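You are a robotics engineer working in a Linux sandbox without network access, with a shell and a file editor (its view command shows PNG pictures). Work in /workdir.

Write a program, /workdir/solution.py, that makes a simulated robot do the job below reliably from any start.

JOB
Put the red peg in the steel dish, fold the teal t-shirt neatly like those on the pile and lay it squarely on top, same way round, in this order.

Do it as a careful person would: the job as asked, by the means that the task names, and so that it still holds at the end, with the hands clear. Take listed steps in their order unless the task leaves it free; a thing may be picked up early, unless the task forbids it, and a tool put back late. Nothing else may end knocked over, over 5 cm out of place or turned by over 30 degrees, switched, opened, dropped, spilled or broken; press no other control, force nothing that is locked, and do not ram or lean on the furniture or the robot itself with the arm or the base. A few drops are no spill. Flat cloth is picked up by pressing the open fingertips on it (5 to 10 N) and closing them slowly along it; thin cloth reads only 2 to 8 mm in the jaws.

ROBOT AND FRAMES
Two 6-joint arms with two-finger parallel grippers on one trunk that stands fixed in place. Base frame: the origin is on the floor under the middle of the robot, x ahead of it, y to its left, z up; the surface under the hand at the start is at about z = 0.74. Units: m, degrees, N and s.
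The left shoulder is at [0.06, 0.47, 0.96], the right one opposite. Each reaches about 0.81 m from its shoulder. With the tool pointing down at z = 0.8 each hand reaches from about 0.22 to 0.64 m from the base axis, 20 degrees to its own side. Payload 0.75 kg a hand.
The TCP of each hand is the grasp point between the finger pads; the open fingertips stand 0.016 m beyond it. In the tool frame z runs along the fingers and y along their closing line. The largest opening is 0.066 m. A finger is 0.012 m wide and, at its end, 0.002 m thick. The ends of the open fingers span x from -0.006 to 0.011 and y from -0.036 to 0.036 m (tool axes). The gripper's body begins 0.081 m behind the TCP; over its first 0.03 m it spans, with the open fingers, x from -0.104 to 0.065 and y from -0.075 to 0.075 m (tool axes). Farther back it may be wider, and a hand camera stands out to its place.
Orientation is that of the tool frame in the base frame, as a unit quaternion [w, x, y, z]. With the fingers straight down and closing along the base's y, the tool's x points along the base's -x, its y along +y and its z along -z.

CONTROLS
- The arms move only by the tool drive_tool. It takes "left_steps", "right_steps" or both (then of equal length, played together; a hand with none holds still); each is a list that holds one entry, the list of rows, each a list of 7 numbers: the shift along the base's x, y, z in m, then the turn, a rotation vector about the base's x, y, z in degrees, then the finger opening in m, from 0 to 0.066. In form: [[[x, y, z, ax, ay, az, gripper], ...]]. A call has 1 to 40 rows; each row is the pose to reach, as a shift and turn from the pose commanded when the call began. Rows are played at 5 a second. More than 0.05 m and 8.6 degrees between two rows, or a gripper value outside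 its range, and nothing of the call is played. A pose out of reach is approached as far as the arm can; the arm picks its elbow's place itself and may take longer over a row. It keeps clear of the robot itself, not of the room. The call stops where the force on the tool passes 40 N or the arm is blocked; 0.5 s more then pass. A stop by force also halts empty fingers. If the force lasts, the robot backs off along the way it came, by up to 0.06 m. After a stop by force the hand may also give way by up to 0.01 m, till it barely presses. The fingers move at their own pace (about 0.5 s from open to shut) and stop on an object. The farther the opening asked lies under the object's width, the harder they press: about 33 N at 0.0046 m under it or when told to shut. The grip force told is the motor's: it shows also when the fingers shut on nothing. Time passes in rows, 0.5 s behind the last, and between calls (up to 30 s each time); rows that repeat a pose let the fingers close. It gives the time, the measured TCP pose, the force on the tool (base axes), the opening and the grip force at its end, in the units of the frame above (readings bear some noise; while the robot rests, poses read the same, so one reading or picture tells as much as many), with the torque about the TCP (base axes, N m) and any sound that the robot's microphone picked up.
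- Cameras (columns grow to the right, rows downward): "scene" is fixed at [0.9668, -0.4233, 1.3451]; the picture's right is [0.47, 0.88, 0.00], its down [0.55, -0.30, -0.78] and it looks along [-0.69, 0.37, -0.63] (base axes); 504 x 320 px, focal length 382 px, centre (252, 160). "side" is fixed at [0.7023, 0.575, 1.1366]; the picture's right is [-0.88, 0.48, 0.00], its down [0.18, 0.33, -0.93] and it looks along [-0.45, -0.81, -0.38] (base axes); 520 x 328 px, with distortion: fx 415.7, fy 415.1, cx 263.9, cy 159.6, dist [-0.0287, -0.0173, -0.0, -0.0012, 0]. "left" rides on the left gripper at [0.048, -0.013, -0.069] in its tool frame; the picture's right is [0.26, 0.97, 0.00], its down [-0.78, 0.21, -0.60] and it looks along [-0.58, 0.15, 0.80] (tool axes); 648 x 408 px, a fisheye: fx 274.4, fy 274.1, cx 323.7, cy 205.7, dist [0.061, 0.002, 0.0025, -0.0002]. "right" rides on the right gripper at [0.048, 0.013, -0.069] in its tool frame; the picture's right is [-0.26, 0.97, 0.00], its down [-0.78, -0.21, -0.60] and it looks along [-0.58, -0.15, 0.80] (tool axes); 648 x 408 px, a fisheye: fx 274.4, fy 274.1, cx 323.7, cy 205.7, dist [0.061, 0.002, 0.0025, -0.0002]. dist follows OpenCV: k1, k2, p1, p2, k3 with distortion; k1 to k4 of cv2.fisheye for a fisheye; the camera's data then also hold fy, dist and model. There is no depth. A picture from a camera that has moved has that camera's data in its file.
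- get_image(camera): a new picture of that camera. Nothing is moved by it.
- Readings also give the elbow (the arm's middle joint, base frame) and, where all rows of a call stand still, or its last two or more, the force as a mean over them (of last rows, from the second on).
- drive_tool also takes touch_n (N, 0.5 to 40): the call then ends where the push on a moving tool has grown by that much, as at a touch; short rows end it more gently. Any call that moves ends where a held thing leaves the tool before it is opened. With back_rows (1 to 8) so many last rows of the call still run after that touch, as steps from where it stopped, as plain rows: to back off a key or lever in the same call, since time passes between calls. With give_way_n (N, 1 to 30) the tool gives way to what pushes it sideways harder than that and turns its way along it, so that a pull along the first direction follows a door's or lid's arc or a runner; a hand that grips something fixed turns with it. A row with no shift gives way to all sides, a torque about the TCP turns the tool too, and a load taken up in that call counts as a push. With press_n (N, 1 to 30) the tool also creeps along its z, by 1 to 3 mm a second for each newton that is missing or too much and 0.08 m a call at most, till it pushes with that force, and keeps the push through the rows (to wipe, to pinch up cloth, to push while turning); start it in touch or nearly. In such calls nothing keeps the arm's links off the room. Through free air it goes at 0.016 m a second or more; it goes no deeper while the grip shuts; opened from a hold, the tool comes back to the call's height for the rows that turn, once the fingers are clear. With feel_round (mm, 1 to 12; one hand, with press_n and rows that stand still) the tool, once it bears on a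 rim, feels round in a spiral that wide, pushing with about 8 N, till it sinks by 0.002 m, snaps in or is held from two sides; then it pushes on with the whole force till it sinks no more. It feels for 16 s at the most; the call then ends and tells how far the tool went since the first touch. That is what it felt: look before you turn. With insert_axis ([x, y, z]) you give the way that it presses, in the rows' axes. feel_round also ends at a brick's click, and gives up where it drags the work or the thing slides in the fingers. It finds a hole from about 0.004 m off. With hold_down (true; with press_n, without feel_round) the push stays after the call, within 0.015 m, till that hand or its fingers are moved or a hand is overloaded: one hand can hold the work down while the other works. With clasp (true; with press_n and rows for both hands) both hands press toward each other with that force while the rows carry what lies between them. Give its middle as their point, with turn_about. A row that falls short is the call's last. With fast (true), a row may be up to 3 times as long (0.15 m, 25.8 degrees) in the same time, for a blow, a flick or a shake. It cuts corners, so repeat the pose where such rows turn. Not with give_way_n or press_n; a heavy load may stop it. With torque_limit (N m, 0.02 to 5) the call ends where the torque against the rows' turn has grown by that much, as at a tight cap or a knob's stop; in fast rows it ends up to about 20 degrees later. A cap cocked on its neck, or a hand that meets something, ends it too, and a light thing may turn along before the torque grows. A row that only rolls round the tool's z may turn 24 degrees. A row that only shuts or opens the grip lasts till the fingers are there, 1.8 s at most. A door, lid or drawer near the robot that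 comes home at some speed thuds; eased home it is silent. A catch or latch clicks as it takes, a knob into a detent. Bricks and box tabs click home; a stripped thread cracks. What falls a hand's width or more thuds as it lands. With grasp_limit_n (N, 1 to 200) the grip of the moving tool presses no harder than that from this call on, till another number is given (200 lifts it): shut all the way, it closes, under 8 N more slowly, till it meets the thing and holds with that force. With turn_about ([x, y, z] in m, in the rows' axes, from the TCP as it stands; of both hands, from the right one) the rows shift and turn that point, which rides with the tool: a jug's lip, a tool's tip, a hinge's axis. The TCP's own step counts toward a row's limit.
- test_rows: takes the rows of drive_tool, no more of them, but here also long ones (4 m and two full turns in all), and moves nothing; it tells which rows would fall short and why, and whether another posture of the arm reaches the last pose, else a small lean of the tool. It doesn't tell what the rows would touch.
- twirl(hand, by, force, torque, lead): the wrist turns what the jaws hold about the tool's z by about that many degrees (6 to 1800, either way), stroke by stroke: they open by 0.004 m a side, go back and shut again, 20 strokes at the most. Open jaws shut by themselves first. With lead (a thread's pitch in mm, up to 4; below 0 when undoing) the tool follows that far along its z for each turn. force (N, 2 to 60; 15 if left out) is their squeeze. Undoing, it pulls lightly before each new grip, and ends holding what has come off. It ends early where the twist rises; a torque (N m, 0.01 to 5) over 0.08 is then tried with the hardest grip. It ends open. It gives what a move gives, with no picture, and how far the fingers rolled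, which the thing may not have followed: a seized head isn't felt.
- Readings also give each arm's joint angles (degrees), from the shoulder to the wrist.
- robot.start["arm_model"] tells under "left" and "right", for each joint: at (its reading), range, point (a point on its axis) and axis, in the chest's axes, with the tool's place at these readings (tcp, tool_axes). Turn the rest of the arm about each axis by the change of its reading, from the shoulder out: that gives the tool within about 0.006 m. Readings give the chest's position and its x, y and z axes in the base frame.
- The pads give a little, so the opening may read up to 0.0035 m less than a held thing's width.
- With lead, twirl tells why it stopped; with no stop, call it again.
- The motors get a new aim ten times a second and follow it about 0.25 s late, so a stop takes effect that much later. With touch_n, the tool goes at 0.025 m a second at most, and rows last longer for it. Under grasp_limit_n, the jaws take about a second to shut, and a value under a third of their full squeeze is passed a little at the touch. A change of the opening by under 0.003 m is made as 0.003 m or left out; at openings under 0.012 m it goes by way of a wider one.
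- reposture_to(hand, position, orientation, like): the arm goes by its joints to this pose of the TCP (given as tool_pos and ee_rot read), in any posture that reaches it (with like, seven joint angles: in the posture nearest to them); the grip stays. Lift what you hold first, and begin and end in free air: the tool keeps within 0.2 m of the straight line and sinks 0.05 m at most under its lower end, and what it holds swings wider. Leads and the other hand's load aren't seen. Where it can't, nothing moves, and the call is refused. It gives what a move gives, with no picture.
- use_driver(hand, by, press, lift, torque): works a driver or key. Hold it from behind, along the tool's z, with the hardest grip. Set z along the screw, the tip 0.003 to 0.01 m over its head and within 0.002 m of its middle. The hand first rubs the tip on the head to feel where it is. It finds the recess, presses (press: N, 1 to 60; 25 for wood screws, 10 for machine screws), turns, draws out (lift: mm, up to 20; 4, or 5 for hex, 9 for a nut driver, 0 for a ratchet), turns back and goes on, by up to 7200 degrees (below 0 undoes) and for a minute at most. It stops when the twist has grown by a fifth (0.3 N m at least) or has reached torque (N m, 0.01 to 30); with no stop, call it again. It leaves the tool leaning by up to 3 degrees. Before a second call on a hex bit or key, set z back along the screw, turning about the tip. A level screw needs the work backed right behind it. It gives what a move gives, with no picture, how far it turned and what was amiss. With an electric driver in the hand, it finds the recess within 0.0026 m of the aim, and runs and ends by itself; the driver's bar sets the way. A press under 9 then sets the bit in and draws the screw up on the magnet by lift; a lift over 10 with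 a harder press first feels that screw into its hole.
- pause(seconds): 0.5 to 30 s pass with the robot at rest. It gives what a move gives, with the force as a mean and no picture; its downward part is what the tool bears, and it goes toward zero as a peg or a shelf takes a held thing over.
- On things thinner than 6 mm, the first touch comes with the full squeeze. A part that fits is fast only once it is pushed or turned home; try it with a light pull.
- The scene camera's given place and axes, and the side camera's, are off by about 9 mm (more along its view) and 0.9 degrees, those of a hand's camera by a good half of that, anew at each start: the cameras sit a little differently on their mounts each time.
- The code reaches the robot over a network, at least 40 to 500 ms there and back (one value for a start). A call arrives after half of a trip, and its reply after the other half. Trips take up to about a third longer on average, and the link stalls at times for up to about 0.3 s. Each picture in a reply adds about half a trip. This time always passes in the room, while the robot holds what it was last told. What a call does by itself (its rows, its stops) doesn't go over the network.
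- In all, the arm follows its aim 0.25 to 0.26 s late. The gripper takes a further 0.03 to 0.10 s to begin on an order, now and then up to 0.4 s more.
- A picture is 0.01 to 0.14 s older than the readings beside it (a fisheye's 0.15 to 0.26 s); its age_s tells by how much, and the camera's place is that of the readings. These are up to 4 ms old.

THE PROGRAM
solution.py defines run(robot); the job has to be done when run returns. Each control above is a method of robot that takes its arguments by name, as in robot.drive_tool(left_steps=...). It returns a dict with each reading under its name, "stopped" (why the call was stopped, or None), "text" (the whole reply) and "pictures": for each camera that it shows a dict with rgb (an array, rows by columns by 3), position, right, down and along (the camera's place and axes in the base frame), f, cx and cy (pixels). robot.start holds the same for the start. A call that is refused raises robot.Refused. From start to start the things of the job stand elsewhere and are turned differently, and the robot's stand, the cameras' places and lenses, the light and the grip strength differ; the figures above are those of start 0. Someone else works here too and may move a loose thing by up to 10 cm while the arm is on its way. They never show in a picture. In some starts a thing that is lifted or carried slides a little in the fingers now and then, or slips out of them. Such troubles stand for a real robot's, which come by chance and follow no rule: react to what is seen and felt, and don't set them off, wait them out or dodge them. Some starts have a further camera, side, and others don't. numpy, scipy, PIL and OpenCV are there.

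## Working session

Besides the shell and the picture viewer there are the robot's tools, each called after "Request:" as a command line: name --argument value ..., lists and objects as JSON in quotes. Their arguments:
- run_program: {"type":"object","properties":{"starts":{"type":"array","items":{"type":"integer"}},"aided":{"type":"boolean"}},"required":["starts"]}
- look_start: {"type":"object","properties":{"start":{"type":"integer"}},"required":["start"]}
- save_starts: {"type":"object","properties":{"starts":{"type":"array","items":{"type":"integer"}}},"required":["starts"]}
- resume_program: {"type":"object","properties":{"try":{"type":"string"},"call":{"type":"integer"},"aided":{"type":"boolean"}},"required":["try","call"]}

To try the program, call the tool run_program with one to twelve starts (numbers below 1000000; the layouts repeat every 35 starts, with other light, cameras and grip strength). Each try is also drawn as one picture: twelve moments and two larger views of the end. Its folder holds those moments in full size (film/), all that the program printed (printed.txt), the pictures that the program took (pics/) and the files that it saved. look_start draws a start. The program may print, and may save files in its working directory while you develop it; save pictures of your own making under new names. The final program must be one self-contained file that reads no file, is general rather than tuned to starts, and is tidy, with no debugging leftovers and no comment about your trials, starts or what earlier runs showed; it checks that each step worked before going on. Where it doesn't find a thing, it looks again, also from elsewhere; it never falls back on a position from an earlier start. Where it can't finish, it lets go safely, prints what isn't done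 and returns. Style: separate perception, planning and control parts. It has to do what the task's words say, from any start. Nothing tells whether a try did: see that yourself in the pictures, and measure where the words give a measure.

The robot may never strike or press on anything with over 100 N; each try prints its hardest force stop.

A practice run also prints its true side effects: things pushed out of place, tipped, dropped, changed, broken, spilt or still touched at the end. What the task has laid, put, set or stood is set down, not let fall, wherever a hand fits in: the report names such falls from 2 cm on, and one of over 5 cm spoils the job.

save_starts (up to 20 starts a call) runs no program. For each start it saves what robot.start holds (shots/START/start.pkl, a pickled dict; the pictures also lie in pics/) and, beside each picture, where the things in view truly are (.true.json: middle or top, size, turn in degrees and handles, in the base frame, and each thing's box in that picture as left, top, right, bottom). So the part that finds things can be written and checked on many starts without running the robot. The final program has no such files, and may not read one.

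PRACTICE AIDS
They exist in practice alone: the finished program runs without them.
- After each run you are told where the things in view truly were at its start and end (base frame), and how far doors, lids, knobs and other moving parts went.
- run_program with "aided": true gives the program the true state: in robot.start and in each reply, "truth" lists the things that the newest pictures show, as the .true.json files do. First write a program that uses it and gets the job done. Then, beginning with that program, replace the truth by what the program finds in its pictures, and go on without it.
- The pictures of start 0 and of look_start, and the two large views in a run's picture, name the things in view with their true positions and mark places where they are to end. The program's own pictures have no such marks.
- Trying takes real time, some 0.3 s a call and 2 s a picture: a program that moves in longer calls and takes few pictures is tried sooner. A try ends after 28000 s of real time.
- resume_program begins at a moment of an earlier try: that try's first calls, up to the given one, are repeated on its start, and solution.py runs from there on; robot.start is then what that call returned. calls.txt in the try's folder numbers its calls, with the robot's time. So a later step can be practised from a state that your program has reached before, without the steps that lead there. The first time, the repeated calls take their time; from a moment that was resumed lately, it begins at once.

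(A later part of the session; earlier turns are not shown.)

Request:
run_program --starts '[0,1,2,3,4,5,6,7,8,9,10,11]' --aided true

```text
start 0: the program ran to its end; ended at 379 s after 193 calls; force stops 0; side effects: none; picture: runs/022_start0/film.png
truly, at the start (base frame, m): red peg middle [0.318, -0.205, 0.748], turned -177.0 degrees; tee dish top [0.56, -0.35, 0.744], turned -90.0 degrees; teal t-shirt middle [0.492, 0.151, 0.742], its own corners (two of the hem, then the upper outer ends) [[0.312, -0.07, 0.742], [0.225, 0.252, 0.742], [0.537, 0.425, 0.743], [0.668, -0.062, 0.743]], the middle of its top edge [0.688, 0.204, 0.742], 100% lying open; folded orange t-shirt middle [0.345, -0.433, 0.792], turned -87.0 degrees; folded yellow t-shirt middle [0.358, -0.431, 0.771], turned -86.0 degrees; steel dish middle [0.56, -0.35, 0.754], turned -90.0 degrees; folded red t-shirt middle [0.351, -0.428, 0.75], turned -89.0 degrees; red peg box middle [0.43, -0.605, 0.755], turned -3.0 degrees; yellow laundry soap middle [0.295, -0.605, 0.755], turned 3.0 degrees; green starch box middle [0.42, -0.7, 0.756], turned 1.0 degrees; purple whitener bottle middle [0.53, -0.71, 0.775], turned -90.0 degrees
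truly, at the end (base frame, m): red peg middle [0.555, -0.35, 0.752], turned 89.0 degrees; tee dish top [0.56, -0.35, 0.744], turned -90.0 degrees; teal t-shirt middle [0.345, -0.423, 0.813], its own corners (two of the hem, then the upper outer ends) [[0.446, -0.382, 0.811], [0.459, -0.522, 0.801], [0.371, -0.355, 0.821], [0.386, -0.462, 0.807]], the middle of its top edge [0.453, -0.399, 0.814], 29% lying open; steel dish middle [0.56, -0.35, 0.754], turned -90.0 degrees; folded orange t-shirt middle [0.347, -0.425, 0.792], turned -89.0 degrees; folded yellow t-shirt middle [0.36, -0.423, 0.771], turned -88.0 degrees; folded red t-shirt middle [0.353, -0.422, 0.75], turned -88.0 degrees; green key cap middle [0.37, 0.485, 0.75], turned 180.0 degrees; silver key cap middle [0.295, 0.485, 0.75], turned 180.0 degrees; red peg box middle [0.43, -0.605, 0.755], turned -3.0 degrees; silver key cap middle [0.37, 0.54, 0.75], turned 180.0 degrees; silver key cap middle [0.295, 0.54, 0.75], turned 180.0 degrees; black display block middle [0.465, 0.54, 0.746], turned -90.0 degrees; purple whitener bottle middle [0.53, -0.71, 0.775], turned -90.0 degrees; yellow laundry soap middle [0.295, -0.605, 0.755], turned 3.0 degrees; silver key cap middle [0.37, 0.595, 0.75], turned 180.0 degrees
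truly, parts that move: brown carton left wall turns from 90 (shut) to 0 (open) degrees: 2 at the start, 2 to 2 on the way, 2 at the end; brown carton left bottom flap turns from 90 (shut) to 0 (open) degrees: 0 at the start, 0 to 0 on the way, 0 at the end; brown carton left top flap turns from 90 (shut) to 0 (open) degrees: 0 at the start, 0 to 0 on the way, 0 at the end
Done.

start 1: the program ran to its end; ended at 348 s after 218 calls; force stops 1, the hardest at 52 N; side effects: none; picture: runs/022_start1/film.png
truly, at the start (base frame, m): red peg middle [0.264, -0.159, 0.748], turned -177.0 degrees; tee dish top [0.56, -0.35, 0.744], turned -90.0 degrees; teal t-shirt middle [0.465, 0.13, 0.742], its own corners (two of the hem, then the upper outer ends) [[0.257, -0.065, 0.742], [0.214, 0.265, 0.742], [0.547, 0.395, 0.743], [0.611, -0.106, 0.743]], the middle of its top edge [0.666, 0.156, 0.742], 100% lying open; folded orange t-shirt middle [0.358, -0.343, 0.792], turned -92.0 degrees; folded yellow t-shirt middle [0.369, -0.346, 0.771], turned -91.0 degrees; folded red t-shirt middle [0.362, -0.342, 0.75], turned -93.0 degrees; steel dish middle [0.56, -0.35, 0.754], turned -90.0 degrees; red peg box middle [0.43, -0.605, 0.755], turned -3.0 degrees; yellow laundry soap middle [0.295, -0.605, 0.755], turned 3.0 degrees
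truly, at the end (base frame, m): red peg middle [0.552, -0.346, 0.752], turned 89.0 degrees; tee dish top [0.56, -0.35, 0.744], turned -90.0 degrees; teal t-shirt middle [0.362, -0.341, 0.812], its own corners (two of the hem, then the upper outer ends) [[0.448, -0.231, 0.742], [0.44, -0.429, 0.813], [0.411, -0.322, 0.815], [0.471, -0.358, 0.799]], the middle of its top edge [0.457, -0.414, 0.806], 31% lying open; steel dish middle [0.56, -0.35, 0.754], turned -90.0 degrees; folded orange t-shirt middle [0.354, -0.34, 0.792], turned -96.0 degrees; folded yellow t-shirt middle [0.364, -0.346, 0.771], turned -95.0 degrees; folded red t-shirt middle [0.361, -0.346, 0.75], turned -94.0 degrees; green key cap middle [0.37, 0.485, 0.75], turned 180.0 degrees; red peg box middle [0.43, -0.605, 0.755], turned -3.0 degrees; black display block middle [0.465, 0.54, 0.746], turned -90.0 degrees; purple whitener bottle middle [0.53, -0.71, 0.775], turned -90.0 degrees; yellow laundry soap middle [0.295, -0.605, 0.755], turned 3.0 degrees; green starch box middle [0.42, -0.7, 0.756], turned 1.0 degrees
Done.

start 2: the program ran to its end; ended at 286 s after 174 calls; force stops 5, the hardest at 46 N; side effects: none; picture: runs/022_start2/film.png
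truly, at the start (base frame, m): red peg middle [0.306, -0.18, 0.748], turned 37.0 degrees; tee dish top [0.56, -0.35, 0.744], turned -90.0 degrees; teal t-shirt middle [0.471, 0.111, 0.742], its own corners (two of the hem, then the upper outer ends) [[0.265, -0.086, 0.742], [0.219, 0.243, 0.742], [0.55, 0.377, 0.743], [0.62, -0.123, 0.743]], the middle of its top edge [0.672, 0.139, 0.742], 100% lying open; folded orange t-shirt middle [0.347, -0.411, 0.792], turned -90.0 degrees; folded yellow t-shirt middle [0.36, -0.412, 0.771], turned -89.0 degrees; steel dish middle [0.56, -0.35, 0.754], turned -90.0 degrees; folded red t-shirt middle [0.351, -0.409, 0.75], turned -91.0 degrees; red peg box middle [0.43, -0.605, 0.755], turned -3.0 degrees; yellow laundry soap middle [0.295, -0.605, 0.755], turned 3.0 degrees; green starch box middle [0.42, -0.7, 0.756], turned 1.0 degrees; purple whitener bottle middle [0.53, -0.71, 0.775], turned -90.0 degrees
truly, at the end (base frame, m): red peg middle [0.556, -0.353, 0.752], turned -92.0 degrees; tee dish top [0.56, -0.35, 0.744], turned -90.0 degrees; teal t-shirt middle [0.336, 0.112, 0.752], its own corners (two of the hem, then the upper outer ends) [[0.257, 0.201, 0.747], [0.227, 0.122, 0.747], [0.323, 0.111, 0.758], [0.278, 0.075, 0.75]], the middle of its top edge [0.234, 0.161, 0.746], 29% lying open; folded orange t-shirt middle [0.35, -0.405, 0.792], turned -93.0 degrees; folded yellow t-shirt middle [0.361, -0.408, 0.771], turned -92.0 degrees; folded red t-shirt middle [0.352, -0.403, 0.75], turned -92.0 degrees; steel dish middle [0.56, -0.35, 0.754], turned -90.0 degrees; green key cap middle [0.37, 0.485, 0.75], turned 180.0 degrees; silver key cap middle [0.295, 0.485, 0.75], turned 180.0 degrees; silver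 key cap middle [0.37, 0.54, 0.75], turned 180.0 degrees; silver key cap middle [0.295, 0.54, 0.75], turned 180.0 degrees; black display block middle [0.465, 0.54, 0.746], turned -90.0 degrees; silver key cap middle [0.37, 0.595, 0.75], turned 180.0 degrees; red key cap middle [0.295, 0.595, 0.75], turned 180.0 degrees
truly, parts that move: brown carton left wall turns from 90 (shut) to 0 (open) degrees: 2 at the start, 2 to 2 on the way, 2 at the end; brown carton left bottom flap turns from 90 (shut) to 0 (open) degrees: 0 at the start, 0 to 0 on the way, 0 at the end
Stopped: the pile does not slide within reach.
Not done: lay the t-shirt squarely on the pile.

start 3: the program ran to its end; ended at 314 s after 195 calls; force stops 2, the hardest at 40 N; side effects: none; picture: runs/022_start3/film.png
truly, at the start (base frame, m): red peg middle [0.437, -0.194, 0.748], turned 38.0 degrees; tee dish top [0.56, -0.35, 0.744], turned -90.0 degrees; teal t-shirt middle [0.517, 0.13, 0.742], its own corners (two of the hem, then the upper outer ends) [[0.31, -0.066, 0.742], [0.265, 0.264, 0.742], [0.597, 0.395, 0.743], [0.665, -0.105, 0.743]], the middle of its top edge [0.718, 0.157, 0.742], 100% lying open; folded orange t-shirt middle [0.342, -0.424, 0.792], turned -88.0 degrees; folded yellow t-shirt middle [0.355, -0.423, 0.771], turned -87.0 degrees; folded red t-shirt middle [0.347, -0.42, 0.75], turned -90.0 degrees; steel dish middle [0.56, -0.35, 0.754], turned -90.0 degrees
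truly, at the end (base frame, m): red peg middle [0.554, -0.353, 0.752], turned -87.0 degrees; tee dish top [0.558, -0.35, 0.744], turned -90.0 degrees; teal t-shirt middle [0.347, -0.416, 0.815], its own corners (two of the hem, then the upper outer ends) [[0.441, -0.327, 0.81], [0.447, -0.463, 0.812], [0.392, -0.369, 0.816], [0.396, -0.476, 0.823]], the middle of its top edge [0.459, -0.437, 0.805], 29% lying open; steel dish middle [0.558, -0.35, 0.754], turned -90.0 degrees; folded orange t-shirt middle [0.348, -0.418, 0.792], turned -90.0 degrees; folded yellow t-shirt middle [0.361, -0.415, 0.771], turned -89.0 degrees; folded red t-shirt middle [0.355, -0.416, 0.75], turned -89.0 degrees; green key cap middle [0.37, 0.485, 0.75], turned 180.0 degrees; silver key cap middle [0.295, 0.485, 0.75], turned 180.0 degrees; red peg box middle [0.43, -0.605, 0.755], turned -3.0 degrees; silver key cap middle [0.37, 0.54, 0.75], turned 180.0 degrees; silver key cap middle [0.295, 0.54, 0.75], turned 180.0 degrees; black display block middle [0.465, 0.54, 0.746], turned -90.0 degrees; purple whitener bottle middle [0.53, -0.71, 0.775], turned -90.0 degrees; yellow laundry soap middle [0.295, -0.605, 0.755], turned 3.0 degrees; silver key cap middle [0.37, 0.595, 0.75], turned 180.0 degrees
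truly, parts that move: brown carton left wall turns from 90 (shut) to 0 (open) degrees: 2 at the start, 2 to 2 on the way, 2 at the end; brown carton left bottom flap turns from 90 (shut) to 0 (open) degrees: 0 at the start, 0 to 0 on the way, 0 at the end; brown carton left top flap turns from 90 (shut) to 0 (open) degrees: 0 at the start, 0 to 0 on the way, 0 at the end
Done.

start 4: the program ran to its end; ended at 363 s after 227 calls; force stops 0; side effects: none; picture: runs/022_start4/film.png
truly, at the start (base frame, m): red peg middle [0.341, -0.177, 0.748], turned 46.0 degrees; tee dish top [0.51, -0.35, 0.744], turned -90.0 degrees; teal t-shirt middle [0.431, 0.15, 0.742], its own corners (two of the hem, then the upper outer ends) [[0.219, -0.041, 0.742], [0.183, 0.29, 0.742], [0.518, 0.413, 0.743], [0.573, -0.089, 0.743]], the middle of its top edge [0.633, 0.172, 0.742], 100% lying open; steel dish middle [0.51, -0.35, 0.754], turned -90.0 degrees; folded orange t-shirt middle [0.294, -0.401, 0.792], turned -92.0 degrees; red peg box middle [0.38, -0.605, 0.755], turned -3.0 degrees; folded yellow t-shirt middle [0.305, -0.403, 0.771], turned -91.0 degrees; folded red t-shirt middle [0.298, -0.4, 0.75], turned -93.0 degrees; purple whitener bottle middle [0.48, -0.71, 0.775], turned -90.0 degrees; green starch box middle [0.37, -0.7, 0.756], turned 1.0 degrees; yellow laundry soap middle [0.245, -0.605, 0.755], turned 3.0 degrees; blue detergent bar middle [0.24, -0.7, 0.753], turned -2.0 degrees; leaflet middle [0.714, -0.81, 0.873], turned -90.0 degrees
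truly, at the end (base frame, m): red peg middle [0.502, -0.352, 0.752], turned -87.0 degrees; tee dish top [0.507, -0.351, 0.744], turned -90.0 degrees; teal t-shirt middle [0.326, -0.394, 0.814], its own corners (two of the hem, then the upper outer ends) [[0.419, -0.327, 0.808], [0.398, -0.481, 0.804], [0.382, -0.352, 0.818], [0.371, -0.452, 0.819]], the middle of its top edge [0.442, -0.394, 0.8], 30% lying open; folded orange t-shirt middle [0.323, -0.402, 0.792], turned -95.0 degrees; folded yellow t-shirt middle [0.334, -0.407, 0.771], turned -94.0 degrees; folded red t-shirt middle [0.329, -0.405, 0.75], turned -95.0 degrees; steel dish middle [0.507, -0.351, 0.754], turned -90.0 degrees; green key cap middle [0.32, 0.485, 0.75], turned 180.0 degrees; silver key cap middle [0.245, 0.485, 0.75], turned 180.0 degrees; silver key cap middle [0.32, 0.54, 0.75], turned -180.0 degrees; black display block middle [0.415, 0.54, 0.746], turned -90.0 degrees; silver key cap middle [0.245, 0.54, 0.75], turned -180.0 degrees; silver key cap middle [0.32, 0.595, 0.75], turned 180.0 degrees; red key cap middle [0.245, 0.595, 0.75], turned 180.0 degrees
truly, parts that move: brown carton left wall turns from 90 (shut) to 0 (open) degrees: 2 at the start, 2 to 2 on the way, 2 at the end; brown carton left bottom flap turns from 90 (shut) to 0 (open) degrees: 0 at the start, 0 to 0 on the way, 0 at the end
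Stopped: the pile does not slide back.
Not done: put the pile back in its place.

start 5: the program ran to its end; ended at 383 s after 205 calls; force stops 0; side effects: none; picture: runs/022_start5/film.png
truly, at the start (base frame, m): red peg middle [0.348, -0.059, 0.748], turned -24.0 degrees; tee dish top [0.51, -0.3, 0.744], turned -90.0 degrees; teal t-shirt middle [0.462, 0.195, 0.742], its own corners (two of the hem, then the upper outer ends) [[0.244, 0.011, 0.742], [0.218, 0.343, 0.742], [0.557, 0.456, 0.743], [0.596, -0.047, 0.743]], the middle of its top edge [0.664, 0.211, 0.742], 100% lying open; folded orange t-shirt middle [0.299, -0.359, 0.792], turned -96.0 degrees; folded yellow t-shirt middle [0.309, -0.365, 0.771], turned -95.0 degrees; folded red t-shirt middle [0.303, -0.361, 0.75], turned -97.0 degrees; steel dish middle [0.51, -0.3, 0.754], turned -90.0 degrees
truly, at the end (base frame, m): red peg middle [0.502, -0.301, 0.752], turned -89.0 degrees; tee dish top [0.51, -0.3, 0.744], turned -90.0 degrees; teal t-shirt middle [0.309, -0.348, 0.81], its own corners (two of the hem, then the upper outer ends) [[0.407, -0.293, 0.79], [0.386, -0.45, 0.809], [0.376, -0.302, 0.815], [0.353, -0.406, 0.807]], the middle of its top edge [0.43, -0.339, 0.791], 29% lying open; steel dish middle [0.51, -0.3, 0.754], turned -90.0 degrees; folded orange t-shirt middle [0.303, -0.377, 0.792], turned -104.0 degrees; folded yellow t-shirt middle [0.313, -0.384, 0.771], turned -103.0 degrees; folded red t-shirt middle [0.31, -0.378, 0.75], turned -103.0 degrees; red peg box middle [0.38, -0.555, 0.755], turned -3.0 degrees; green key cap middle [0.32, 0.535, 0.75], turned 180.0 degrees; silver key cap middle [0.245, 0.535, 0.75], turned 180.0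 degrees; purple whitener bottle middle [0.48, -0.66, 0.775], turned -90.0 degrees; yellow laundry soap middle [0.245, -0.555, 0.755], turned 3.0 degrees; silver key cap middle [0.32, 0.59, 0.75], turned 180.0 degrees; green starch box middle [0.37, -0.65, 0.756], turned 1.0 degrees; black display block middle [0.415, 0.59, 0.746], turned -90.0 degrees; silver key cap middle [0.245, 0.59, 0.75], turned 180.0 degrees
truly, parts that move: brown carton left wall turns from 90 (shut) to 0 (open) degrees: 2 at the start, 2 to 2 on the way, 2 at the end; brown carton left bottom flap turns from 90 (shut) to 0 (open) degrees: 0 at the start, 0 to 0 on the way, 0 at the end; brown carton left top flap turns from 90 (shut) to 0 (open) degrees: 0 at the start, 0 to 0 on the way, 0 at the end; brown carton front bottom flap turns from 90 (shut) to 0 (open) degrees: 0 at the start, 0 to 0 on the way, 0 at the end
Done.

start 6: the program ran to its end; ended at 316 s after 193 calls; force stops 0; side effects: none; picture: runs/022_start6/film.png
truly, at the start (base frame, m): red peg middle [0.283, -0.172, 0.748], turned -126.0 degrees; tee dish top [0.56, -0.35, 0.744], turned -90.0 degrees; teal t-shirt middle [0.493, 0.182, 0.742], its own corners (two of the hem, then the upper outer ends) [[0.288, -0.016, 0.742], [0.24, 0.314, 0.742], [0.571, 0.448, 0.743], [0.643, -0.052, 0.743]], the middle of its top edge [0.694, 0.211, 0.742], 100% lying open; folded orange t-shirt middle [0.343, -0.39, 0.792], turned -87.0 degrees; folded yellow t-shirt middle [0.356, -0.388, 0.771], turned -86.0 degrees; folded red t-shirt middle [0.349, -0.385, 0.75], turned -88.0 degrees; steel dish middle [0.56, -0.35, 0.754], turned -90.0 degrees; yellow laundry soap middle [0.295,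 -0.605, 0.755], turned 3.0 degrees; red peg box middle [0.43, -0.605, 0.755], turned -3.0 degrees
truly, at the end (base frame, m): red peg middle [0.554, -0.352, 0.752], turned 92.0 degrees; tee dish top [0.56, -0.35, 0.744], turned -90.0 degrees; teal t-shirt middle [0.344, -0.385, 0.815], its own corners (two of the hem, then the upper outer ends) [[0.439, -0.306, 0.811], [0.437, -0.474, 0.816], [0.383, -0.343, 0.813], [0.398, -0.446, 0.817]], the middle of its top edge [0.455, -0.41, 0.805], 29% lying open; steel dish middle [0.56, -0.35, 0.754], turned -90.0 degrees; folded orange t-shirt middle [0.342, -0.379, 0.792], turned -90.0 degrees; folded yellow t-shirt middle [0.356, -0.379, 0.771], turned -89.0 degrees; folded red t-shirt middle [0.35, -0.379, 0.75], turned -89.0 degrees; green key cap middle [0.37, 0.485, 0.75], turned 180.0 degrees; silver key cap middle [0.295, 0.485, 0.75], turned 180.0 degrees; red peg box middle [0.43, -0.605, 0.755], turned -3.0 degrees; silver key cap middle [0.37, 0.54, 0.75], turned -180.0 degrees; silver key cap middle [0.295, 0.54, 0.75], turned -180.0 degrees; black display block middle [0.465, 0.54, 0.746], turned -90.0 degrees; purple whitener bottle middle [0.53, -0.71, 0.775], turned -90.0 degrees; silver key cap middle [0.37, 0.595, 0.75], turned 180.0 degrees; red key cap middle [0.295, 0.595, 0.75], turned 180.0 degrees
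truly, parts that move: brown carton left wall turns from 90 (shut) to 0 (open) degrees: 2 at the start, 2 to 2 on the way, 2 at the end; brown carton left bottom flap turns from 90 (shut) to 0 (open) degrees: 0 at the start, 0 to 0 on the way, 0 at the end; brown carton left top flap turns from 90 (shut) to 0 (open) degrees: 0 at the start, 0 to 0 on the way, 0 at the end
Done.

start 7: the program ran to its end; ended at 346 s after 196 calls; force stops 3, the hardest at 40 N; side effects: none; picture: runs/022_start7/film.png
truly, at the start (base frame, m): red peg middle [0.386, -0.184, 0.748], turned 26.0 degrees; tee dish top [0.51, -0.35, 0.744], turned -90.0 degrees; teal t-shirt middle [0.453, 0.11, 0.742], its own corners (two of the hem, then the upper outer ends) [[0.254, -0.095, 0.742], [0.196, 0.233, 0.742], [0.522, 0.378, 0.743], [0.61, -0.118, 0.743]], the middle of its top edge [0.653, 0.145, 0.742], 100% lying open; folded orange t-shirt middle [0.302, -0.422, 0.792], turned -91.0 degrees; folded yellow t-shirt middle [0.313, -0.425, 0.771], turned -90.0 degrees; steel dish middle [0.51, -0.35, 0.754], turned -90.0 degrees; folded red t-shirt middle [0.306, -0.421, 0.75], turned -93.0 degrees; red peg box middle [0.38, -0.605, 0.755], turned -3.0 degrees; yellow laundry soap middle [0.245, -0.605, 0.755], turned 3.0 degrees
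truly, at the end (base frame, m): red peg middle [0.503, -0.345, 0.752], turned -89.0 degrees; tee dish top [0.51, -0.35, 0.744], turned -90.0 degrees; teal t-shirt middle [0.302, -0.418, 0.817], its own corners (two of the hem, then the upper outer ends) [[0.379, -0.359, 0.812], [0.372, -0.478, 0.819], [0.351, -0.372, 0.819], [0.334, -0.478, 0.819]], the middle of its top edge [0.429, -0.427, 0.804], 28% lying open; steel dish middle [0.51, -0.35, 0.754], turned -90.0 degrees; folded orange t-shirt middle [0.319, -0.415, 0.792], turned -94.0 degrees; folded yellow t-shirt middle [0.329, -0.419, 0.771], turned -94.0 degrees; folded red t-shirt middle [0.324, -0.419, 0.75], turned -94.0 degrees; green key cap middle [0.32, 0.485, 0.75], turned 180.0 degrees; silver key cap middle [0.245, 0.485, 0.75], turned 180.0 degrees; red peg box middle [0.38, -0.605, 0.755], turned -3.0 degrees; silver key cap middle [0.32, 0.54, 0.75], turned 180.0 degrees; silver key cap middle [0.245, 0.54, 0.75], turned 180.0 degrees; black display block middle [0.415, 0.54, 0.746], turned -90.0 degrees; purple whitener bottle middle [0.48, -0.71, 0.775], turned -90.0 degrees; yellow laundry soap middle [0.245, -0.605, 0.755], turned 3.0 degrees; silver key cap middle [0.32, 0.595, 0.75], turned 180.0 degrees
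truly, parts that move: brown carton left wall turns from 90 (shut) to 0 (open) degrees: 2 at the start, 2 to 2 on the way, 2 at the end; brown carton left bottom flap turns from 90 (shut) to 0 (open) degrees: 0 at the start, 0 to 0 on the way, 0 at the end; brown carton left top flap turns from 90 (shut) to 0 (open) degrees: 0 at the start, 0 to 0 on the way, 0 at the end
Done.

start 8: the program ran to its end; ended at 288 s after 193 calls; force stops 0; side effects: none; picture: runs/022_start8/film.png
truly, at the start (base frame, m): red peg middle [0.49, -0.211, 0.748], turned -106.0 degrees; tee dish top [0.56, -0.35, 0.744], turned -90.0 degrees; teal t-shirt middle [0.498, 0.147, 0.742], its own corners (two of the hem, then the upper outer ends) [[0.321, -0.077, 0.742], [0.23, 0.243, 0.742], [0.539, 0.421, 0.743], [0.677, -0.065, 0.743]], the middle of its top edge [0.693, 0.202, 0.742], 100% lying open; folded orange t-shirt middle [0.344, -0.417, 0.792], turned -94.0 degrees; folded yellow t-shirt middle [0.354, -0.422, 0.771], turned -93.0 degrees; folded red t-shirt middle [0.348, -0.418, 0.75], turned -95.0 degrees; steel dish middle [0.56, -0.35, 0.754], turned -90.0 degrees; red peg box middle [0.43, -0.605, 0.755], turned -3.0 degrees; yellow laundry soap middle [0.295, -0.605, 0.755], turned 3.0 degrees
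truly, at the end (base frame, m): red peg middle [0.554, -0.345, 0.752], turned 88.0 degrees; tee dish top [0.56, -0.35, 0.744], turned -90.0 degrees; teal t-shirt middle [0.335, -0.41, 0.815], its own corners (two of the hem, then the upper outer ends) [[0.415, -0.357, 0.806], [0.424, -0.451, 0.807], [0.403, -0.372, 0.816], [0.367, -0.47, 0.815]], the middle of its top edge [0.456, -0.411, 0.803], 28% lying open; steel dish middle [0.56, -0.35, 0.754], turned -90.0 degrees; folded orange t-shirt middle [0.339, -0.419, 0.792], turned -96.0 degrees; folded yellow t-shirt middle [0.349, -0.425, 0.771], turned -96.0 degrees; folded red t-shirt middle [0.346, -0.424, 0.75], turned -96.0 degrees; green key cap middle [0.37, 0.485, 0.75], turned 180.0 degrees; silver key cap middle [0.295, 0.485, 0.75], turned 180.0 degrees; red peg box middle [0.43, -0.605, 0.755], turned -3.0 degrees; silver key cap middle [0.37, 0.54, 0.75], turned -180.0 degrees; silver key cap middle [0.295, 0.54, 0.75], turned -180.0 degrees; black display block middle [0.465, 0.54, 0.746], turned -90.0 degrees; purple whitener bottle middle [0.53, -0.71, 0.775], turned -90.0 degrees; yellow laundry soap middle [0.295, -0.605, 0.755], turned 3.0 degrees; silver key cap middle [0.37, 0.595, 0.75], turned 180.0 degrees
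truly, parts that move: brown carton left wall turns from 90 (shut) to 0 (open) degrees: 2 at the start, 2 to 2 on the way, 2 at the end; brown carton left bottom flap turns from 90 (shut) to 0 (open) degrees: 0 at the start, 0 to 0 on the way, 0 at the end
Done.

start 9: the program ran to its end; ended at 312 s after 204 calls; force stops 0; side effects: none; picture: runs/022_start9/film.png
truly, at the start (base frame, m): red peg middle [0.332, -0.154, 0.748], turned -148.0 degrees; tee dish top [0.51, -0.3, 0.744], turned -90.0 degrees; teal t-shirt middle [0.438, 0.18, 0.742], its own corners (two of the hem, then the upper outer ends) [[0.222, -0.006, 0.742], [0.193, 0.326, 0.742], [0.531, 0.442, 0.743], [0.574, -0.061, 0.743]], the middle of its top edge [0.64, 0.198, 0.742], 100% lying open; folded orange t-shirt middle [0.297, -0.328, 0.792], turned -95.0 degrees; folded yellow t-shirt middle [0.307, -0.334, 0.771], turned -94.0 degrees; folded red t-shirt middle [0.301, -0.33, 0.75], turned -97.0 degrees; steel dish middle [0.51, -0.3, 0.754], turned -90.0 degrees; red peg box middle [0.38, -0.555, 0.755], turned -3.0 degrees; yellow laundry soap middle [0.245, -0.555, 0.755], turned 3.0 degrees
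truly, at the end (base frame, m): red peg middle [0.505, -0.303, 0.752], turned 89.0 degrees; tee dish top [0.51, -0.3, 0.744], turned -90.0 degrees; teal t-shirt middle [0.307, -0.318, 0.814], its own corners (two of the hem, then the upper outer ends) [[0.4, -0.241, 0.805], [0.327, -0.415, 0.804], [0.364, -0.273, 0.817], [0.351, -0.388, 0.816]], the middle of its top edge [0.431, -0.336, 0.793], 32% lying open; steel dish middle [0.51, -0.3, 0.754], turned -90.0 degrees; folded orange t-shirt middle [0.312, -0.328, 0.792], turned -98.0 degrees; folded yellow t-shirt middle [0.322, -0.335, 0.771], turned -97.0 degrees; folded red t-shirt middle [0.317, -0.333, 0.75], turned -97.0 degrees; red peg box middle [0.38, -0.555, 0.755], turned -3.0 degrees; green key cap middle [0.32, 0.535, 0.75], turned 180.0 degrees; silver key cap middle [0.245, 0.535, 0.75], turned 180.0 degrees; purple whitener bottle middle [0.48, -0.66, 0.775], turned -90.0 degrees; silver key cap middle [0.32, 0.59, 0.75], turned 180.0 degrees; yellow laundry soap middle [0.245, -0.555, 0.755], turned 3.0 degrees; silver key cap middle [0.245, 0.59, 0.75], turned 180.0 degrees; black display block middle [0.415, 0.59, 0.746], turned -90.0 degrees; green starch box middle [0.37, -0.65, 0.756], turned 1.0 degrees
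truly, parts that move: brown carton left wall turns from 90 (shut) to 0 (open) degrees: 2 at the start, 2 to 2 on the way, 2 at the end; brown carton left bottom flap turns from 90 (shut) to 0 (open) degrees: 0 at the start, 0 to 0 on the way, 0 at the end; brown carton left top flap turns from 90 (shut) to 0 (open) degrees: 0 at the start, 0 to 0 on the way, 0 at the end
Done.

start 10: the program ran to its end; ended at 294 s after 193 calls; force stops 0; side effects: none; picture: runs/022_start10/film.png
truly, at the start (base frame, m): red peg middle [0.321, -0.154, 0.748], turned 130.0 degrees; tee dish top [0.51, -0.3, 0.744], turned -90.0 degrees; teal t-shirt middle [0.455, 0.173, 0.742], its own corners (two of the hem, then the upper outer ends) [[0.214, 0.022, 0.742], [0.235, 0.354, 0.742], [0.586, 0.418, 0.743], [0.554, -0.086, 0.743]], the middle of its top edge [0.658, 0.161, 0.742], 100% lying open; folded orange t-shirt middle [0.307, -0.352, 0.792], turned -90.0 degrees; folded yellow t-shirt middle [0.32, -0.353, 0.771], turned -89.0 degrees; folded red t-shirt middle [0.311, -0.35, 0.75], turned -91.0 degrees; steel dish middle [0.51, -0.3, 0.754], turned -90.0 degrees
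truly, at the end (base frame, m): red peg middle [0.504, -0.292, 0.752], turned 88.0 degrees; tee dish top [0.51, -0.3, 0.744], turned -90.0 degrees; teal t-shirt middle [0.319, -0.329, 0.812], its own corners (two of the hem, then the upper outer ends) [[0.421, -0.248, 0.778], [0.419, -0.409, 0.809], [0.363, -0.284, 0.813], [0.362, -0.373, 0.81]], the middle of its top edge [0.43, -0.328, 0.802], 27% lying open; steel dish middle [0.51, -0.3, 0.754], turned -90.0 degrees; folded orange t-shirt middle [0.313, -0.353, 0.792], turned -94.0 degrees; folded yellow t-shirt middle [0.324, -0.355, 0.771], turned -93.0 degrees; folded red t-shirt middle [0.32, -0.353, 0.75], turned -93.0 degrees; red peg box middle [0.38, -0.555, 0.755], turned -3.0 degrees; green key cap middle [0.32, 0.535, 0.75], turned 180.0 degrees; silver key cap middle [0.245, 0.535, 0.75], turned 180.0 degrees; purple whitener bottle middle [0.48, -0.66, 0.775], turned -90.0 degrees; yellow laundry soap middle [0.245, -0.555, 0.755], turned 3.0 degrees; black display block middle [0.415, 0.59, 0.746], turned -90.0 degrees; silver key cap middle [0.245, 0.59, 0.75], turned 180.0 degrees; green starch box middle [0.37, -0.65, 0.756], turned 1.0 degrees
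truly, parts that move: brown carton left wall turns from 90 (shut) to 0 (open) degrees: 2 at the start, 2 to 2 on the way, 2 at the end; brown carton left bottom flap turns from 90 (shut) to 0 (open) degrees: 0 at the start, 0 to 0 on the way, 0 at the end; brown carton left top flap turns from 90 (shut) to 0 (open) degrees: 0 at the start, 0 to 0 on the way, 0 at the end
Done.

start 11: the program ran to its end; ended at 321 s after 193 calls; force stops 0; side effects: none; picture: runs/022_start11/film.png
truly, at the start (base frame, m): red peg middle [0.444, -0.211, 0.748], turned -60.0 degrees; tee dish top [0.56, -0.35, 0.744], turned -90.0 degrees; teal t-shirt middle [0.471, 0.111, 0.742], its own corners (two of the hem, then the upper outer ends) [[0.265, -0.086, 0.742], [0.219, 0.243, 0.742], [0.55, 0.377, 0.743], [0.62, -0.123, 0.743]], the middle of its top edge [0.672, 0.139, 0.742], 100% lying open; folded orange t-shirt middle [0.344, -0.411, 0.792], turned -87.0 degrees; folded yellow t-shirt middle [0.357, -0.41, 0.771], turned -86.0 degrees; folded red t-shirt middle [0.351, -0.407, 0.75], turned -89.0 degrees; steel dish middle [0.56, -0.35, 0.754], turned -90.0 degrees; red peg box middle [0.43, -0.605, 0.755], turned -3.0 degrees; yellow laundry soap middle [0.295, -0.605, 0.755], turned 3.0 degrees
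truly, at the end (base frame, m): red peg middle [0.551, -0.342, 0.752], turned -93.0 degrees; tee dish top [0.559, -0.35, 0.744], turned -90.0 degrees; teal t-shirt middle [0.346, -0.42, 0.814], its own corners (two of the hem, then the upper outer ends) [[0.453, -0.368, 0.809], [0.443, -0.505, 0.811], [0.398, -0.369, 0.817], [0.369, -0.488, 0.814]], the middle of its top edge [0.456, -0.44, 0.804], 27% lying open; steel dish middle [0.559, -0.35, 0.754], turned -90.0 degrees; folded orange t-shirt middle [0.353, -0.409, 0.792], turned -90.0 degrees; folded yellow t-shirt middle [0.365, -0.41, 0.771], turned -90.0 degrees; folded red t-shirt middle [0.36, -0.412, 0.75], turned -90.0 degrees; green key cap middle [0.37, 0.485, 0.75], turned 180.0 degrees; silver key cap middle [0.295, 0.485, 0.75], turned 180.0 degrees; red peg box middle [0.43, -0.605, 0.755], turned -3.0 degrees; silver key cap middle [0.37, 0.54, 0.75], turned 180.0 degrees; silver key cap middle [0.295, 0.54, 0.75], turned 180.0 degrees; black display block middle [0.465, 0.54, 0.746], turned -90.0 degrees; purple whitener bottle middle [0.53, -0.71, 0.775], turned -90.0 degrees; yellow laundry soap middle [0.295, -0.605, 0.755], turned 3.0 degrees; silver key cap middle [0.37, 0.595, 0.75], turned 180.0 degrees
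truly, parts that move: brown carton left wall turns from 90 (shut) to 0 (open) degrees: 2 at the start, 2 to 2 on the way, 2 at the end; brown carton left bottom flap turns from 90 (shut) to 0 (open) degrees: 0 at the start, 0 to 0 on the way, 0 at the end
Done.
```

```bash
cd /workdir; python3 tools/result.py 022 0,1,3,4,5,6,7,8,9,10,11 4 1.25 "on pile"; python3 tools/stages.py 022 0,1,3,4,5,6,7,8,9,10,11; for s in 0 1 2 3 4 5 6 7 8 9 10 11; do echo "-- $s"; grep -h "MISSED\|SLIPPED\|OFF\|grips\|!!" runs/022_start$s/log.txt | cut -c1-110; done
```

```text
 0 bundle  neck  12 hem   8  -68 slv  67 -44 dz   0 sep  97 | hanging neck  16 hem  46  -84 slv  68 -37 dz  -7 sep 111 | over neck  11 hem  32  -89 slv  62 -42 dz  -3 sep 109 drop n186 h172,182 top 23 nx 11 hx -16,-22
 1 bundle  neck -15 hem  47  -15 slv  59 -77 dz   4 sep  88 | hanging neck -47 hem  93  -44 slv  39 -74 dz -16 sep  91 | over neck -53 hem 106  -58 slv  21  -9 dz  -4 sep  97 drop n188 h190,183 top 24 nx 35 hx -6,-23
 3 bundle  neck  -5 hem  23  -56 slv  60 -66 dz   6 sep  90 | hanging neck -30 hem  79  -47 slv  49 -58 dz -14 sep  97 | over neck -14 hem  63  -44 slv  52 -49 dz   9 sep 101 drop n200 h192,192 top 19 nx 20 hx -10,-9
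 4 bundle  neck  -6 hem   5  -64 slv  45 -62 dz   2 sep  91 | hanging neck  -3 hem  73  -68 slv  52 -46 dz -11 sep  97 | over neck   0 hem  56  -74 slv  39 -49 dz  -1 sep 103 drop n202 h165,165 top 20 nx 36 hx -21,-27
 5 bundle  neck -32 hem  20  -46 slv  44 -82 dz   4 sep  98 | hanging neck -27 hem  60  -50 slv  40 -55 dz -27 sep 102 | over neck  -2 hem  56  -76 slv  36 -52 dz   2 sep 111 drop n207 h191,187 top 19 nx 24 hx -10,-26
 6 bundle  neck -38 hem  33  -87 slv  39 -83 dz   0 sep  82 | hanging neck -37 hem  74  -87 slv  37 -66 dz  -9 sep  94 | over neck -39 hem  66  -93 slv  32 -69 dz  -8 sep  95 drop n190 h158,161 top 31 nx 15 hx -28,-27
 7 bundle  neck -10 hem  56  -91 slv  46 -66 dz   3 sep  94 | hanging neck -11 hem  58  -70 slv  42 -52 dz  -7 sep  96 | over neck -10 hem  45  -74 slv  38 -59 dz   0 sep 106 drop n208 h164,135 top 27 nx 19 hx -33,-18
 8 bundle  neck  -8 hem  25  -22 slv  49 -66 dz   4 sep 100 | hanging neck   6 hem  65   -6 slv  58 -47 dz -15 sep 105 | over neck   8 hem  42  -29 slv  44 -43 dz   3 sep 110 drop n202 h163,184 top 22 nx 27 hx -28,-15
 9 bundle  neck -11 hem  66  -52 slv  61 -71 dz  -1 sep  92 | hanging neck  -9 hem  76  -77 slv  58 -48 dz -10 sep  93 | over neck  -1 hem  68  -82 slv  59 -48 dz  -3 sep 103 drop n206 h188,161 top 26 nx 22 hx -16,-35
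10 bundle  neck -26 hem  43  -22 slv  50 -44 dz   7 sep  98 | hanging neck -28 hem  84  -50 slv  40 -23 dz -25 sep 109 | over neck  -4 hem  84  -60 slv  43 -28 dz  -3 sep 109 drop n196 h204,192 top 21 nx 46 hx 0,-7
11 bundle  neck -17 hem   2  -45 slv  59 -70 dz   5 sep  98 | hanging neck -37 hem  55  -67 slv  43 -71 dz -17 sep 104 | over neck -37 hem  31  -83 slv  34 -79 dz  -9 sep 111 drop n188 h190,176 top 23 nx 22 hx -9,-19
-- 0
  grips [array([ 0.282, -0.051]), array([0.284, 0.047])] aside 0.001 length 0.16
  OFF [0.012 0.007] 2 size 0.183 0.226
-- 1
  !! False stopped in row 4 (left hand): the held thing left the tool; the commanded pose is now the measured 
  SLIPPED
  !! False stopped in row 2 (left hand): the force on the tool passed its limit at 52 N (the readings are from
  grips [array([ 0.264, -0.046]), array([0.27 , 0.041])] aside 0.003 length 0.178
  OFF [ 0.015 -0.005] -5 size 0.198 0.234
-- 2
  !! False stopped in row 17 (right hand): the force on the tool passed its limit at 40 N (the readings are fr
  !! False stopped in row 4 (right hand): the force on the tool passed its limit at 40 N (the readings are fro
  !! False stopped in row 2 (right hand): the force on the tool passed its limit at 40 N (the readings are fro
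  !! False stopped in row 3 (right hand): the force on the tool passed its limit at 40 N (the readings are fro
  !! False stopped in row 3 (right hand): the force on the tool passed its limit at 46 N (the readings are fro
-- 3
  !! False stopped in row 18 (right hand): the force on the tool passed its limit at 40 N (the readings are fr
  !! False stopped in row 3 (right hand): the force on the tool passed its limit at 40 N (the readings are fro
  grips [array([ 0.275, -0.031]), array([0.28 , 0.059])] aside 0.014 length 0.17
  OFF [ 0.011 -0.004] -5 size 0.167 0.223
-- 4
  grips [array([ 0.272, -0.056]), array([0.274, 0.035])] aside -0.004 length 0.175
  OFF [ 0.013 -0.003] 1 size 0.19 0.232
-- 5
  grips [array([ 0.263, -0.053]), array([0.275, 0.044])] aside 0.002 length 0.175
  OFF [0.014 0.013] 4 size 0.172 0.231
-- 6
  !! False None ["left hand out of reach, approached as far as the arm can: row 2 (row 2: the arm would meet t
  grips [array([ 0.27 , -0.055]), array([0.279, 0.027])] aside 0.001 length 0.167
  OFF [ 0.014 -0.009] -6 size 0.17 0.221
-- 7
  !! False stopped in row 16 (right hand): the force on the tool passed its limit at 40 N (the readings are fr
  !! False stopped in row 5 (right hand): the force on the tool passed its limit at 40 N (the readings are fro
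  !! False stopped in row 3 (right hand): the force on the tool passed its limit at 40 N (the readings are fro
  grips [array([ 0.263, -0.052]), array([0.267, 0.041])] aside 0.0 length 0.18
  OFF [ 0.006 -0.007] -2 size 0.169 0.235
-- 8
  grips [array([ 0.266, -0.045]), array([0.281, 0.054])] aside 0.007 length 0.169
  OFF [0.013 0.009] 4 size 0.174 0.227
-- 9
  grips [array([ 0.267, -0.049]), array([0.272, 0.043])] aside -0.002 length 0.174
  OFF [0.01  0.001] 2 size 0.204 0.229
-- 10
  grips [array([ 0.267, -0.047]), array([0.279, 0.05 ])] aside 0.001 length 0.173
  OFF [0.012 0.018] 2 size 0.161 0.229
-- 11
  grips [array([ 0.281, -0.044]), array([0.288, 0.054])] aside 0.007 length 0.167
  OFF [ 0.007 -0.011] -8 size 0.165 0.227
```

View /workdir/viz/m1.png

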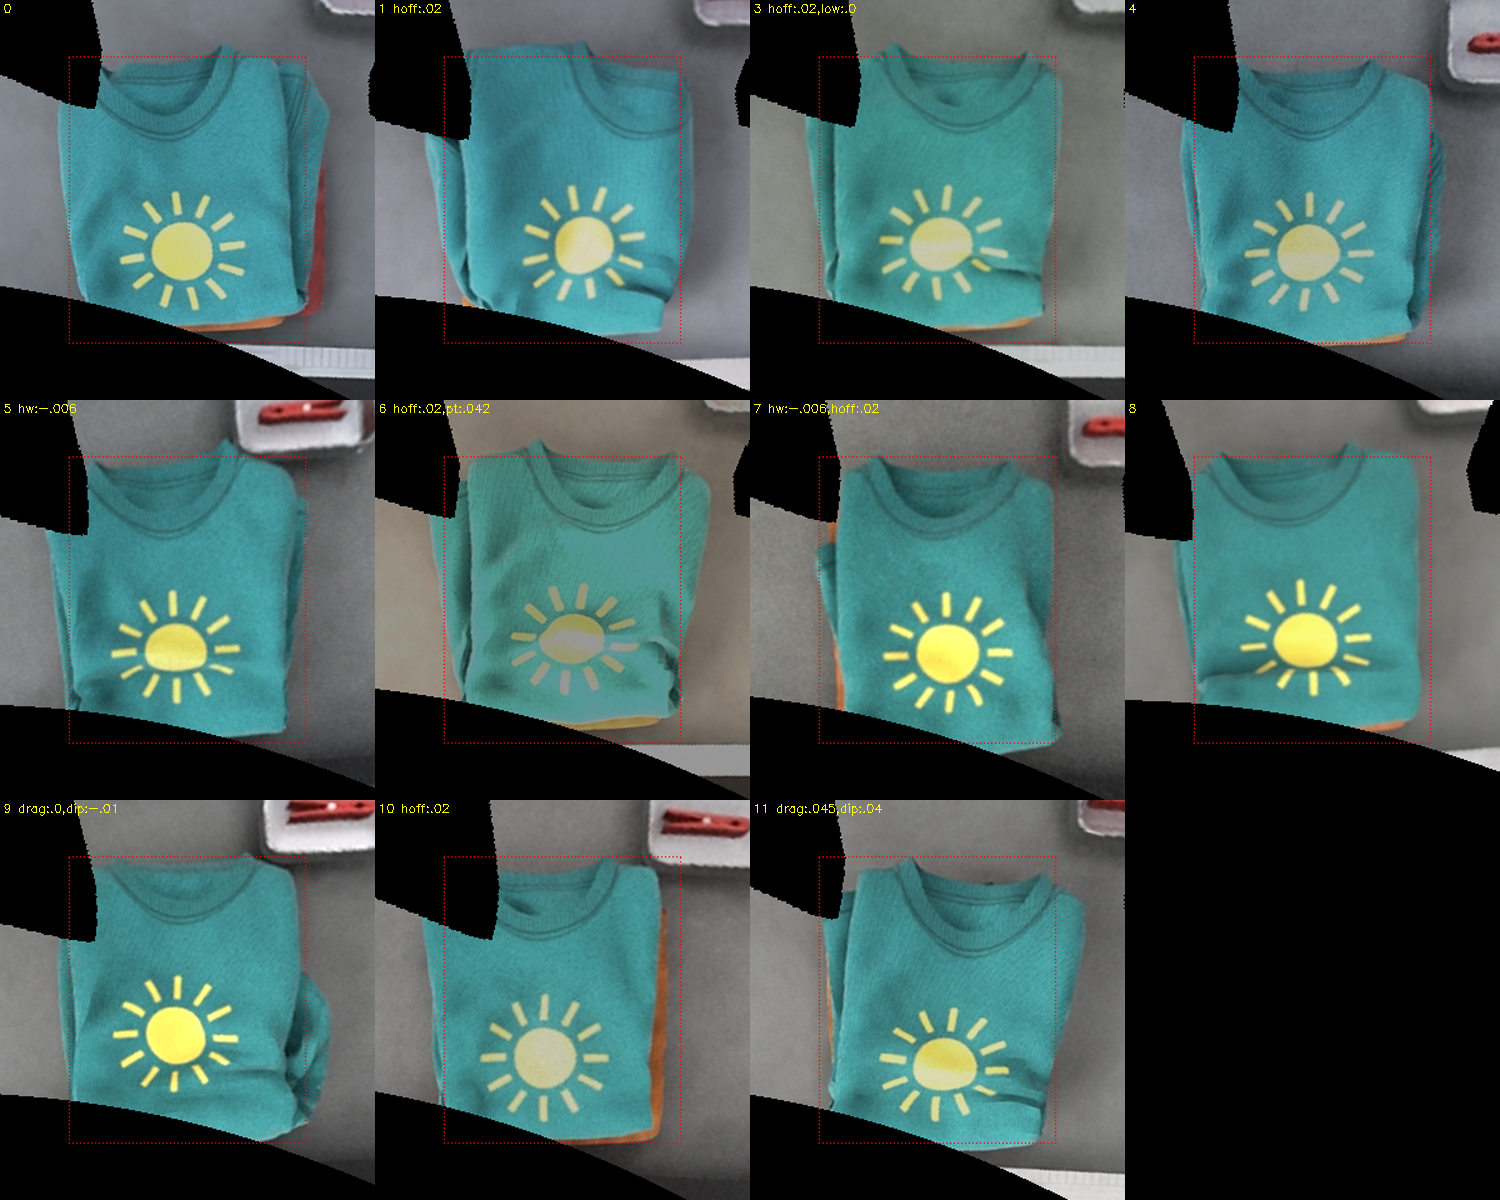

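```bash
cd /workdir && cat tools/strip.py | head -40; python3 tools/strip.py 022 0,1,2,3,4,5,6,7,8,9,10,11 12 0.5 -0.03,0.48,0.125,0.752 strip && cp viz/m1.png viz/m2.png;  python3 tools/strip.py 022 0,1,2,3,4,5,6,7,8,9,10,11 6 0.72 0.18,0.48,0.13,0.762 half turned bundle
```

```text
import sys,pickle,re; sys.path.insert(0,'tools')
from geo import *; from montage import montage
# strip.py run starts cols scale s0,s1,t,z tag...  top view in the shirt's own frame (last SHIRT line of that tag)
def fuse(ps,P):
    best=np.zeros(P.shape[:2]); out=np.zeros((*P.shape[:2],3),np.uint8)
    for p in ps:
        uv=project(p,P).astype(np.float32); clear=np.unpackbits(p['clear'])[:408*648].reshape(408,648)
        d=P-p['position']; w=cv2.remap(clear,uv[...,0],uv[...,1],cv2.INTER_NEAREST)*abs(d[...,2])/np.linalg.norm(d,axis=-1)**2
        im=cv2.remap(p['rgb'],uv[...,0],uv[...,1],cv2.INTER_CUBIC); m=w>best; out[m]=im[m]; best[m]=w[m]
    return out[:,:,::-1].copy()
def frame(run,s,tag):
    L=open(f'runs/{run}_start{s}/log.txt').read().split('\n'); i=L.index('== '+tag)
    l=next(x for x in L[i:] if 'SHIRT' in x); m=re.match(r'\s*SHIRT \[(.*?)\] (\S+) (\{.*\})',l)
    return np.array(m[1].split(),float),np.radians(float(m[2])),eval(m[3])
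if __name__=='__main__':
    run,starts,cols,scale=sys.argv[1],sys.argv[2].split(','),int(sys.argv[3]),float(sys.argv[4]); s0,s1,t,z=map(float,sys.argv[5].split(','))
    ims=[];labs=[]
    for s in starts:
        A=pickle.load(open(f'runs/{run}_start{s}/pics.pkl','rb'))
        for tag in sys.argv[6:]:
            try: o,a,f=frame(run,s,tag)
            except Exception: ims.append(np.zeros((len(np.arange(s1,s0,-.001)),len(np.arange(t,-t,-.001)),3),np.uint8)); labs.append(s); continue
            mid=np.mean([f['left'],f['right']]) if 'left' in f and 'right' in f else 0
            S,T=np.meshgrid(np.arange(s1,s0,-.001),np.arange(t,-t,-.001)+mid,indexing='ij')
            P=np.stack([o[0]+S*np.cos(a)-T*np.sin(a),o[1]+S*np.sin(a)+T*np.cos(a),np.full_like(S,z)],-1)
            im=fuse([p for tg,c,p in A if tg==tag and c!='scene'],P)
            for tt in(-0.0945,0,0.0945): im[::4,int((t-tt)*1000)]=(0,0,255)
            ims.append(im); labs.append(f'{s} {tag}')
    cv2.imwrite('viz/m1.png',montage(ims,cols,scale,labs))
```

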